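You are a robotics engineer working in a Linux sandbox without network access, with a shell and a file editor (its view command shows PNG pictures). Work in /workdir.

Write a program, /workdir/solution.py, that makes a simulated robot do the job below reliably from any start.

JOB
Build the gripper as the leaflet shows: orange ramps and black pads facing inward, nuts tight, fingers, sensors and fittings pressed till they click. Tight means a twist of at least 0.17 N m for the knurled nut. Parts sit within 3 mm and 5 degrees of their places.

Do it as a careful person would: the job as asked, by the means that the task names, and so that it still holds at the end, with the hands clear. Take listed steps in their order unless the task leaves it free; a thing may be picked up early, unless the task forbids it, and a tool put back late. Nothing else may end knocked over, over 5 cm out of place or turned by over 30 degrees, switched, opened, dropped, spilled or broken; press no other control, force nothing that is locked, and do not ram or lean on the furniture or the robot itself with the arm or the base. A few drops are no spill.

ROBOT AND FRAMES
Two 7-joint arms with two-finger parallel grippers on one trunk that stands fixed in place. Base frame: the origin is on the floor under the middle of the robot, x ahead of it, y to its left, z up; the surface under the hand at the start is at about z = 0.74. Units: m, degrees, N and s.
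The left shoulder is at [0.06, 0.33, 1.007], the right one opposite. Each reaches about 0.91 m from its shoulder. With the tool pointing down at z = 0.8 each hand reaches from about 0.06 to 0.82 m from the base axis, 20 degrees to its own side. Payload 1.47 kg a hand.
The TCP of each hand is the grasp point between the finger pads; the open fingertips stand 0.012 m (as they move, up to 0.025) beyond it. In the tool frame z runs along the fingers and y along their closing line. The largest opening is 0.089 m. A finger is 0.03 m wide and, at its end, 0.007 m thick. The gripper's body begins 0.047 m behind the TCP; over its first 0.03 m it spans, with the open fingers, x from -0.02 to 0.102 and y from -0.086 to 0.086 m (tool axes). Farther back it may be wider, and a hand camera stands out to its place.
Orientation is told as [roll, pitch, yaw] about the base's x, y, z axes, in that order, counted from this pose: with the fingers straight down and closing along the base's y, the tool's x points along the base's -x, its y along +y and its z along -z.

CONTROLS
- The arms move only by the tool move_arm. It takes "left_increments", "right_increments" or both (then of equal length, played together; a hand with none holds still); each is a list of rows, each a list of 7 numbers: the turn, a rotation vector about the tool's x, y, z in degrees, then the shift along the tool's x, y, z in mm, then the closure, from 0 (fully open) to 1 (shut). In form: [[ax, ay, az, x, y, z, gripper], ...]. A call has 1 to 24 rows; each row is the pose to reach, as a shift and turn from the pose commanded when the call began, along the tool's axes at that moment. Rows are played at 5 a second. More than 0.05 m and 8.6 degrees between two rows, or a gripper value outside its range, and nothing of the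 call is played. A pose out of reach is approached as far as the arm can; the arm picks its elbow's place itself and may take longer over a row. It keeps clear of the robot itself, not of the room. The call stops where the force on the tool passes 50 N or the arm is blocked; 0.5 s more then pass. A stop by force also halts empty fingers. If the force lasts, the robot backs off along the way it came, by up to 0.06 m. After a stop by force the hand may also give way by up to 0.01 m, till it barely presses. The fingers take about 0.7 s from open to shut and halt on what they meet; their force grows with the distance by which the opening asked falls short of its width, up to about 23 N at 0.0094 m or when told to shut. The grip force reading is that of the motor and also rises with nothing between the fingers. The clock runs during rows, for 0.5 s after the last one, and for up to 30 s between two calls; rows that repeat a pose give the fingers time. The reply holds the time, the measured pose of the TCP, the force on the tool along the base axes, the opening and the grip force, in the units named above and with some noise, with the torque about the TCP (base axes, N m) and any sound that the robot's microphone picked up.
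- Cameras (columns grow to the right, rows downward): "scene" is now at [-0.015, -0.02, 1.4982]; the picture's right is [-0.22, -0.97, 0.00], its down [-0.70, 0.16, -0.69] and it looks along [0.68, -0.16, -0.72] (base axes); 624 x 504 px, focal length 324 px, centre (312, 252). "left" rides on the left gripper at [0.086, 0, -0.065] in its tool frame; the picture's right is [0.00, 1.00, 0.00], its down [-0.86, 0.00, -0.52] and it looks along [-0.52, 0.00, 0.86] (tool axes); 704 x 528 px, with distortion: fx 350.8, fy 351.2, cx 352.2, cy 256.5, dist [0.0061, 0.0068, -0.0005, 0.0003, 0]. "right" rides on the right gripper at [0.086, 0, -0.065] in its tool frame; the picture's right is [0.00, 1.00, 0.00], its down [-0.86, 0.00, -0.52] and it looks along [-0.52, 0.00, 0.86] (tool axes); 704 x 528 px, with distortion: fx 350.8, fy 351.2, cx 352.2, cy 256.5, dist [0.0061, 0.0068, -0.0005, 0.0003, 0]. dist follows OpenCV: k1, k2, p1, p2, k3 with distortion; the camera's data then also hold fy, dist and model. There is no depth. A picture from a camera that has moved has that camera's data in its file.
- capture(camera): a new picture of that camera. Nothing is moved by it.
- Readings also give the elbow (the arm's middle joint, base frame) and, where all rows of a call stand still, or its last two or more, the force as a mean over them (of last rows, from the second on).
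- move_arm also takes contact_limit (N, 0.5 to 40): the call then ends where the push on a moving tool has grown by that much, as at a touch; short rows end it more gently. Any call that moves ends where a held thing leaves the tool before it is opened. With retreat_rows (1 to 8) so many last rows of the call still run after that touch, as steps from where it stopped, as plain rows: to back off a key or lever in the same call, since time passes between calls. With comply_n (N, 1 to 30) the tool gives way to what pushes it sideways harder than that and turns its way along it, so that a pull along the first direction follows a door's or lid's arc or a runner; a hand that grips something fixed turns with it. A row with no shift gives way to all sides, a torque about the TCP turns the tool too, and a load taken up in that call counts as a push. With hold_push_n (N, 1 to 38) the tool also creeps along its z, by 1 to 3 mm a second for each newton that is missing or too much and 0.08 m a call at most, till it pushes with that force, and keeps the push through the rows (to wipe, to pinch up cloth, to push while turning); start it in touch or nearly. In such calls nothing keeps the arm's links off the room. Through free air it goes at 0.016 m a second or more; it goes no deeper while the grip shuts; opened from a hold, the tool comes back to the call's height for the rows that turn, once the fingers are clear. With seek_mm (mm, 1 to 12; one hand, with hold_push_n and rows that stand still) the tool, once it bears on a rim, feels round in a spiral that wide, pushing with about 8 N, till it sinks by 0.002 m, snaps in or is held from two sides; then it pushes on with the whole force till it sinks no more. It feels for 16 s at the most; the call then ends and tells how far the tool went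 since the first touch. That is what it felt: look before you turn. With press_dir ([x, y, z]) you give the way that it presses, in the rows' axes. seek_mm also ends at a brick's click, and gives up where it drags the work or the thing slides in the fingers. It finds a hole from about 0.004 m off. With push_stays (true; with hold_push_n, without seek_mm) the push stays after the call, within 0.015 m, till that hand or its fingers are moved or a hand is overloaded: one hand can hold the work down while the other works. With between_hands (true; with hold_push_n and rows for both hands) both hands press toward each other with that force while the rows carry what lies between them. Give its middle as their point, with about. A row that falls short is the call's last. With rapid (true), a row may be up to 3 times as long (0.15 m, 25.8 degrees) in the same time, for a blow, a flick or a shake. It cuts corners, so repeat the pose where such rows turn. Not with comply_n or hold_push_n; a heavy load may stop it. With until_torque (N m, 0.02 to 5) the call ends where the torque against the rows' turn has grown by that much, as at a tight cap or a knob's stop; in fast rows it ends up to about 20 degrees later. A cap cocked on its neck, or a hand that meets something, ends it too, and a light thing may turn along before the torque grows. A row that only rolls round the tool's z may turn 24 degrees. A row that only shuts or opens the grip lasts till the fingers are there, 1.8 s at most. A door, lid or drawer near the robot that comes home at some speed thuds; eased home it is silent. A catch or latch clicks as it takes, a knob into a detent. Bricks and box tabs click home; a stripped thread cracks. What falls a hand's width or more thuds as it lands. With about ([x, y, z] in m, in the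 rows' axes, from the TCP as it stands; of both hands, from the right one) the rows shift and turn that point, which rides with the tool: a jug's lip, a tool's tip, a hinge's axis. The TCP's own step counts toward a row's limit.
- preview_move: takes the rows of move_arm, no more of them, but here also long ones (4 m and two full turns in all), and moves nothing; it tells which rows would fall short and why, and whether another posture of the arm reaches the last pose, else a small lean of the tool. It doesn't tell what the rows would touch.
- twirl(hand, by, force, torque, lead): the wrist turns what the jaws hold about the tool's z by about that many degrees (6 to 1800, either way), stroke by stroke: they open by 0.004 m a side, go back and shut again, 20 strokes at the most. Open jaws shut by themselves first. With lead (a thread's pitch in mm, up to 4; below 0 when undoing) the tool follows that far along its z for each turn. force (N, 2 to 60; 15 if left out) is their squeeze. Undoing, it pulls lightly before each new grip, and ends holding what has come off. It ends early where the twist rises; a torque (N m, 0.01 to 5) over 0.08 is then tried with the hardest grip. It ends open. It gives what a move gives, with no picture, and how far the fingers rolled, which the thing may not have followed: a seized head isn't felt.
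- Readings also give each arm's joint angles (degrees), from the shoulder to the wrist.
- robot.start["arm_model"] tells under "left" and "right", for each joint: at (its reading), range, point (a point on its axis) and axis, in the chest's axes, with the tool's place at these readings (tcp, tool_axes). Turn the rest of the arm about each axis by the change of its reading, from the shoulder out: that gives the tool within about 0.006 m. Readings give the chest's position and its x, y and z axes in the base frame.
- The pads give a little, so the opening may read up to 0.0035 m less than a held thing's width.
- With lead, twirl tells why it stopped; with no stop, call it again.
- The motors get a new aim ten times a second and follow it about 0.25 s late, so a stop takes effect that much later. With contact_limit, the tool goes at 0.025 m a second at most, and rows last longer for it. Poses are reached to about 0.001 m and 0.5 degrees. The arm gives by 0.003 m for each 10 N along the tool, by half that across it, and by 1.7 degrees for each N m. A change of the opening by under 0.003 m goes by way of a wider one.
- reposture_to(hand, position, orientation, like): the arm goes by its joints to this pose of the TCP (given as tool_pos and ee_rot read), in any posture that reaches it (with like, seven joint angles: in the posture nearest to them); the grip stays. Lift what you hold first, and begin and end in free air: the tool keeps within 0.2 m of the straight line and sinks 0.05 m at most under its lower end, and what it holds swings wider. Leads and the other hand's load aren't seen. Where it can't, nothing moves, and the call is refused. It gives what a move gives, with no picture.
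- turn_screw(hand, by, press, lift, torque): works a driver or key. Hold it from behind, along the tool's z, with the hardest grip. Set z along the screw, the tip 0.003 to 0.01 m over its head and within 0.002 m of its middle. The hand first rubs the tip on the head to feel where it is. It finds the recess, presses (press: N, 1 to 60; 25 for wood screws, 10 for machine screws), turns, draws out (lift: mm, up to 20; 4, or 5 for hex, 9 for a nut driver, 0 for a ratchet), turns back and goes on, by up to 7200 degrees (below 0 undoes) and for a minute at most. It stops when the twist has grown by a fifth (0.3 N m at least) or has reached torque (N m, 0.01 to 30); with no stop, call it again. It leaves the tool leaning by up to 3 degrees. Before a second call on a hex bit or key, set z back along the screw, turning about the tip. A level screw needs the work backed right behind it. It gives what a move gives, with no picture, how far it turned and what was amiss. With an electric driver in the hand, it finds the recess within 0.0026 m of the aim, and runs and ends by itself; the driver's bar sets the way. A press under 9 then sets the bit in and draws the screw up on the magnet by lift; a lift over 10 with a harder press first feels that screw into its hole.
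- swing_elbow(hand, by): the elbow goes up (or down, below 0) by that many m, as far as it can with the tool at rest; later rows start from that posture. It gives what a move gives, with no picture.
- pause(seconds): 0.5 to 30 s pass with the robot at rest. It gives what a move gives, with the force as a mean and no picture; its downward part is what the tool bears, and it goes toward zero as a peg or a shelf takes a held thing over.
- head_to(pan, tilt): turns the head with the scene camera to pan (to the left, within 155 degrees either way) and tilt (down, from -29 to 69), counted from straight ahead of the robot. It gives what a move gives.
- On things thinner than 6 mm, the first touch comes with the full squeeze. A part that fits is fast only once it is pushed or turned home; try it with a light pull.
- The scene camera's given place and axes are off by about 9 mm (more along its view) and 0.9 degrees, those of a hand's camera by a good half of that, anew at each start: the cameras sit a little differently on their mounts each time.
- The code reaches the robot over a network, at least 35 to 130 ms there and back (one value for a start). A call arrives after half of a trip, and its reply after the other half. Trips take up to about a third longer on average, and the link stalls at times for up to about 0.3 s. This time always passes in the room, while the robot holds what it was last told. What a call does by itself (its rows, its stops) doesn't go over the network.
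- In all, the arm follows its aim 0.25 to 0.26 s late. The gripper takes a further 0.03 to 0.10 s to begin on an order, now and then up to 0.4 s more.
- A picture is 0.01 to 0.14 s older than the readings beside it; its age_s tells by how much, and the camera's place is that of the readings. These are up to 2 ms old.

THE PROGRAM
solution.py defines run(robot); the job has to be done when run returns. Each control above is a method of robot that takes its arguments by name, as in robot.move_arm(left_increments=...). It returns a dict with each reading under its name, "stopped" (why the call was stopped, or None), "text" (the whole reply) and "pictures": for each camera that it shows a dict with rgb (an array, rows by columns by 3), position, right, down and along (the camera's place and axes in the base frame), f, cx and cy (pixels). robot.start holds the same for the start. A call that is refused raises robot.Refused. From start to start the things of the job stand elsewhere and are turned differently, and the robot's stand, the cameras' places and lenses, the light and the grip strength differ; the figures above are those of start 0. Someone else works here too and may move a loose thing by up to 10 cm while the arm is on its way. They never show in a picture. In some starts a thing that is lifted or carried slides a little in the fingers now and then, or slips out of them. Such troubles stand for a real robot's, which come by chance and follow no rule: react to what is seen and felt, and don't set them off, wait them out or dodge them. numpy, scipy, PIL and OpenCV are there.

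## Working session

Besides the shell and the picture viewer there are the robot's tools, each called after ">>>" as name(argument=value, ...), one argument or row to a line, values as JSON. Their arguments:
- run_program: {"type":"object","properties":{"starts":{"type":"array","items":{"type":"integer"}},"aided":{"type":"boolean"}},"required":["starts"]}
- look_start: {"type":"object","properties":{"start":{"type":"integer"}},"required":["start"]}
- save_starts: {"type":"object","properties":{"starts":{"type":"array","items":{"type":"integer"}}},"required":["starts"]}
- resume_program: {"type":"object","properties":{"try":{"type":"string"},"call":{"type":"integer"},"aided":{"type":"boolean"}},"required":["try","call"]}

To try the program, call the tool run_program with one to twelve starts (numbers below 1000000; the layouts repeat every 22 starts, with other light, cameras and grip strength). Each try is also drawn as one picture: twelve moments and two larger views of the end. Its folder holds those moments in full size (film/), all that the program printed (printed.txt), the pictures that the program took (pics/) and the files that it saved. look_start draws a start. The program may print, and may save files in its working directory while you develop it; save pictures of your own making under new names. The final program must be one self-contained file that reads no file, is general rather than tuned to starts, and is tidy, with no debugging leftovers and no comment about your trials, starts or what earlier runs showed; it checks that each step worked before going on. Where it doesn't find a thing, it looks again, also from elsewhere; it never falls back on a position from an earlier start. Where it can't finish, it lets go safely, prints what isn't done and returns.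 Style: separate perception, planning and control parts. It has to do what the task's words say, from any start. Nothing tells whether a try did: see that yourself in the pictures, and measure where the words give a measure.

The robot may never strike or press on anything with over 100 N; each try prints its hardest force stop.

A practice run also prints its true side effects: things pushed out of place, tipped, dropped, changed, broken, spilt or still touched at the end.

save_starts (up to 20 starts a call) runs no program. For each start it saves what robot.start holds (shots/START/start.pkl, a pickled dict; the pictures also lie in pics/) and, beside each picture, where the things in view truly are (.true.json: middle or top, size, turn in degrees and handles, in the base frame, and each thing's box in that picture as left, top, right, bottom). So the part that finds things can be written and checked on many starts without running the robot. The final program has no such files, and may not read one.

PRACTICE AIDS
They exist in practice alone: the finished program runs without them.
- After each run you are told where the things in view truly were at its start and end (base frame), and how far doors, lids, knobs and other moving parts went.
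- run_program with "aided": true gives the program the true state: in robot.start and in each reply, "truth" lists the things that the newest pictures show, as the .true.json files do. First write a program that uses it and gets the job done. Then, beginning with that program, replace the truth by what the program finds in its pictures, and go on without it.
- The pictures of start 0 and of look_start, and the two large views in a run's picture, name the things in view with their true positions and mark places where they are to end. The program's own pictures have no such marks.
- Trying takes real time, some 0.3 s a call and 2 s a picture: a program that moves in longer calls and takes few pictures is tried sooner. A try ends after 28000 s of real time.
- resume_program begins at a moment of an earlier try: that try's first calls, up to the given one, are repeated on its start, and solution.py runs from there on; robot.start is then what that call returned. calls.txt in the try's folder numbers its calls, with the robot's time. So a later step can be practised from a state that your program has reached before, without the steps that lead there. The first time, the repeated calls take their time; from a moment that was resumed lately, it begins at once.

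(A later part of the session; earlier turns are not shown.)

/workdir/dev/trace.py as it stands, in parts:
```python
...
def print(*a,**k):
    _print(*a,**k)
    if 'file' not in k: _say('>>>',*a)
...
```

View /workdir/v/ends044.png

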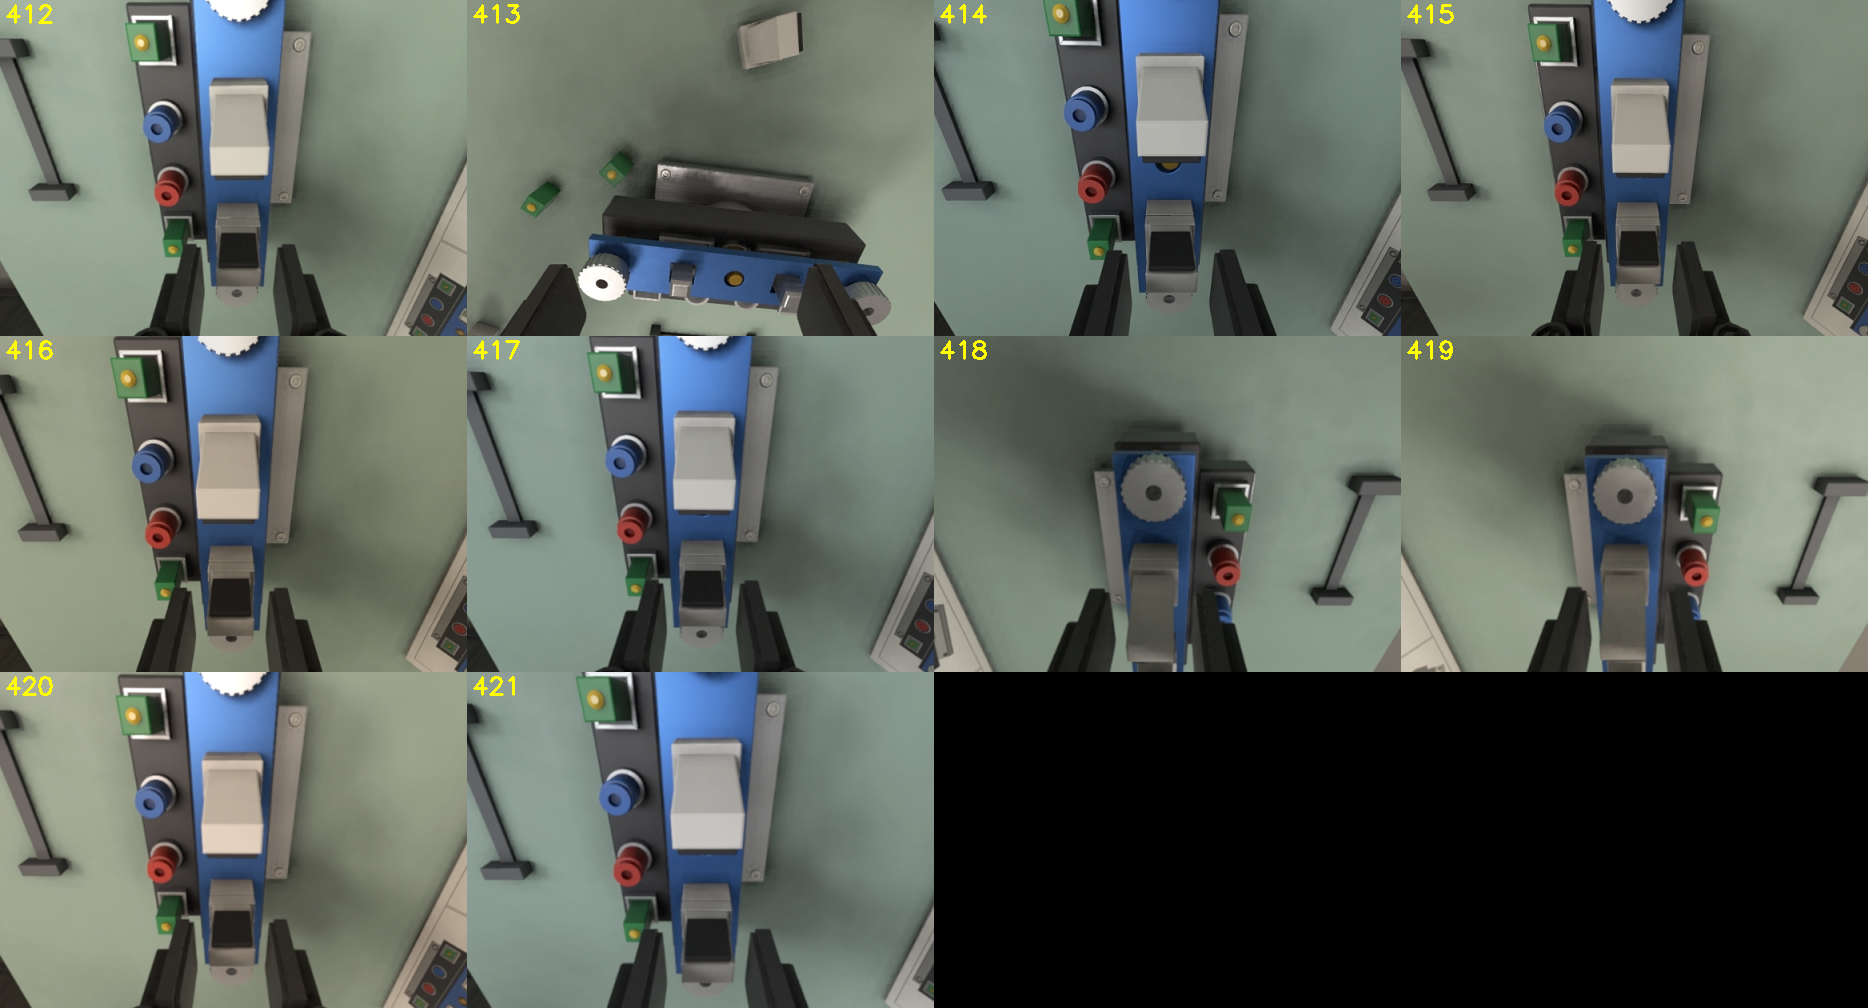

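```bash
cd /workdir && cat > dev/falls.py <<'E'
import glob,re,numpy as np
num=r'(-?[\d.]+)'
vec=lambda s:np.array([float(x) for x in re.findall(r'-?\d+\.?\d*(?:e-?\d+)?',s)])
for f in sorted(glob.glob('runs/0[34]*/trace.txt')):
    L=open(f).read().split('\n')
    for i,l in enumerate(L):
        if 'left the tool' in l and 'move_arm' in l:
            mv=[x for x in L[:i] if 'MOVE' in x][-1]
            mp=next((x for x in L[i:] if 'MAP' in x),'')
            rel=re.search(r'rel.goal (\[.*?\])',l)
            print(f[5:17],re.search(r'MOVE (.*?) up',mv).group(1)[:62],'|',mv.split('->')[1][:24],'|','lift' if 'contact_limit' in l else 'trav',rel and vec(rel.group(1)).round(),'|',re.sub(r'.*?: (\d+/\d+)',r'\1',mp)[:90])
E
python dev/falls.py; grep -n "SEATS\b" -A16 src/c_models.py | tail -24
```

```text
031_start12/ right finger: left finger at [ -8.94 139.38  26.  ] |  [-159.01 -120.17    0.  | trav [-24.  20.  57.] | 1/1 [('finger', [-167.0, -113.0, 11.0], np.float64(-0.07))]
031_start14/ guide bar: left guide bar at [-175.58  -22.43   11.42] |  [-119.75  108.52    9.3 | trav [ 1. -5. 37.] | 9/9 []
031_start16/ left finger: right finger at [ 112.24 -113.71   26.  ] |  seat | trav [ 62. -80.  28.] | 2/2 []
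031_start20/ right jaw: right jaw at [ -15.84 -302.42   18.5 ] |  seat | lift [ -15. -267.   13.] | 12/12 []
031_start20/ left bush: right bush at [ -68.34 -219.53    8.  ] |  [-170. -140.    0.] | lift [102. -79.  60.] | 11/11 []
032_start21/ piston: right piston at [-110.   120.    11.4] |  seat | lift [-109.  120.    1.] | 14/14 [] filled 0
032_start21/ right nut: right nut at [  24.68 -220.27    8.  ] |  seat | lift [  26. -143.  -18.] | 7/7 [] filled 7
032_start4/t red fitting: right red fitting at [-160.  120.   13.] |  seat | trav [-58.  24.  28.] | 5/5 [('red fitting', [-96.0, 10.0, 8.0], 0.0)] filled 9
033_start0/t piston: right sensor at [-36.97 -80.47  14.  ] |  [-110.   90.    0.] | trav [-2.  0. 35.] | 14/14 [('guide bar', [-177.0, 16.0, 12.0], 0.88), ('sensor', [-94.0, 90.0, 7.0], 0.0)] fil
033_start0/t guide bar: left guide bar at [-176.63   15.98   11.28] |  [-130.74  181.27    8.8 | lift [ 1.  0. 10.] | 9/9 [('sensor', [-115.0, 269.0, 7.0], 0.0)] filled 5
033_start5/t left nut: right nut at [-12.76  59.6   82.35] |  [-160.  120.    0.] | lift [148. -62. 139.] | 7/8 [] filled 6
034_start220 right bush: right bush at [  74.12 -292.31    8.  ] |  seat | trav [-25. -44.  48.] | 10/10 [('guide bar', [-177.0, 16.0, 11.0], 0.88), ('bush', [-0.0, -234.0, 8.0], -0.0)] fil
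034_start220 right finger: right finger at [-160.  160.   26.] |  seat | trav [-135.  102.   53.] | 1/1 [] filled 13
034_start222 blue fitting: left blue fitting at [-40.61 201.04  13.  ] |  seat | trav [ 1.  0. 19.] | 6/6 [] filled 8
034_start226 right jaw: right jaw at [ -76.97 -256.68   18.5 ] |  seat | trav [ -58. -171.   71.] | 12/12 [] filled 2
034_start227 left jaw: right jaw at [-103.88 -217.2    18.5 ] |  seat | lift [-102. -248.    9.] | 13/13 [] filled 1
038_start226 left bush: right bush at [ 85.21 -48.58   8.  ] |  [-160. -160.    0.] | trav [124.  57. 117.] | 11/11 [('bush', [80.0, -176.0, 8.0], 0.0)] filled 3
038_start226 left nut: left nut at [-33.5  106.49   8.  ] |  [-160.  160.    0.] | trav [13. -5. 38.] | 8/8 [] filled 6
038_start232 guide bar: left guide bar at [-152.37  -16.03   16.96] |  seat | trav [-43.  -7.  37.] | 9/9 [] filled 5
038_start234 guide bar: left guide bar at [-175.28  -22.42   11.99] |  [-119.74  108.52    9.0 | trav None | 8/9 [] filled 5
040_start303 piston: left piston at [-86.98 225.55  11.4 ] |  seat | trav [-79. 122.  16.] | 14/14 [('guide bar', [-154.0, -82.0, 13.0], 0.83)] filled 0
040_start303 right jaw: right jaw at [-160.   120.    18.5] |  seat | lift [-158.  154.    7.] | 12/12 [('guide bar', [-154.0, -82.0, 13.0], 0.83)] filled 2
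040_start309 right bush: right bush at [-160. -180.    8.] |  seat | lift [-158. -106.    1.] | 10/10 [('bush', [-172.0, -169.0, 8.0], 0.0)] filled 4
042_start313 right finger: left finger at [ 35.63 122.48  26.  ] |  [-161.  120.    0.] | trav [-34.  20.  64.] | 1/1 [] filled 13
042_start317 right jaw: right jaw at [-195.78  163.71   18.5 ] |  seat | trav [-37. -15.  22.] | 12/12 [] filled 2
042_start317 right nut: right nut at [  29.68 -127.44    8.  ] |  seat | trav [ 29. -54.  -8.] | 5/7 [] filled 7
042_start317 left sensor: right sensor at [-90.47  90.25  14.  ] |  seat | trav [-23.  15.  45.] | 4/4 [] filled 10
042_start318 left jaw: right jaw at [-95.37  51.66  18.5 ] |  seat | lift [-93.  21.  -1.] | 13/13 [('jaw', [-107.0, 9.0, 10.0], -0.0)] filled 1
042_start319 piston: left piston at [-143.06  234.45   11.4 ] |  seat | lift [-143.  236.   -4.] | 13/14 [] filled 0
042_start320 right sensor: left sensor at [-160. -220.   14.] |  seat | trav [-28. -37.  22.] | 3/3 [] filled 11
193:SEATS = leaflet_steps()
194-
195-
196-def flipped(kind, pose):
197-    return pose @ frame(kind.shape.middle, turn(X, 180)) @ frame(-kind.shape.middle)
198-
199-
200-def settled(kind, pose, floor):
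201-    """The pose in which a part comes to rest when let go on the table: it falls onto the face under its weight."""
202-    normals, depths = kind.faces
203-    under = normals[(normals @ pose[2, :3] / depths).argmin()]
204-    sides = (1, -1) if kind.reversible else (1,)
205-    ups = [side * same for up in kind.ups for same in kind.spun(up, pose[2, :3]) for side in sides]
206-    up = min(ups, key=lambda way: way @ (under - 0.1 * pose[2, :3]))
207-    if kind.reversible and up[2] < -0.1:
208-        return settled(kind, flipped(kind, pose), floor)
209-    place = carry(pose, kind.shape.middle)
```

```bash
cd /workdir && md5sum solution.py runs/044_start421/solution.py runs/043_start400/solution.py && for p in "The gripper is built" "Not done" "left the tool" "didn't close on the part" "doesn't go in" "isn't where it was"; do echo "$p: $(grep -l "$p" runs/04[34]_*/printed.txt | sed 's/.*start//; s/\/.*//' | tr '\n' ' ') => $(grep -l "$p" runs/04[34]_*/printed.txt | wc -l)"; done; python dev/lint.py solution.py | tail -3
```

```text
d016422ac70b89979ce47789cae5a3b1  solution.py
d016422ac70b89979ce47789cae5a3b1  runs/044_start421/solution.py
d016422ac70b89979ce47789cae5a3b1  runs/043_start400/solution.py
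The gripper is built: 401 402 403 404 405 406 407 408 409 410 411 412 414 415 416 417 418 419 420 421  => 20
Not done: 400 413  => 2
left the tool: 400 403 404 408 409 410 412 413 414 415 416 417  => 12
didn't close on the part: 400 402 405 412 413 414 415 417 419 420  => 10
doesn't go in: 400 409 412  => 3
isn't where it was: 421  => 1
unused top ['run']
unused methods ['run']
unused attrs set()
```

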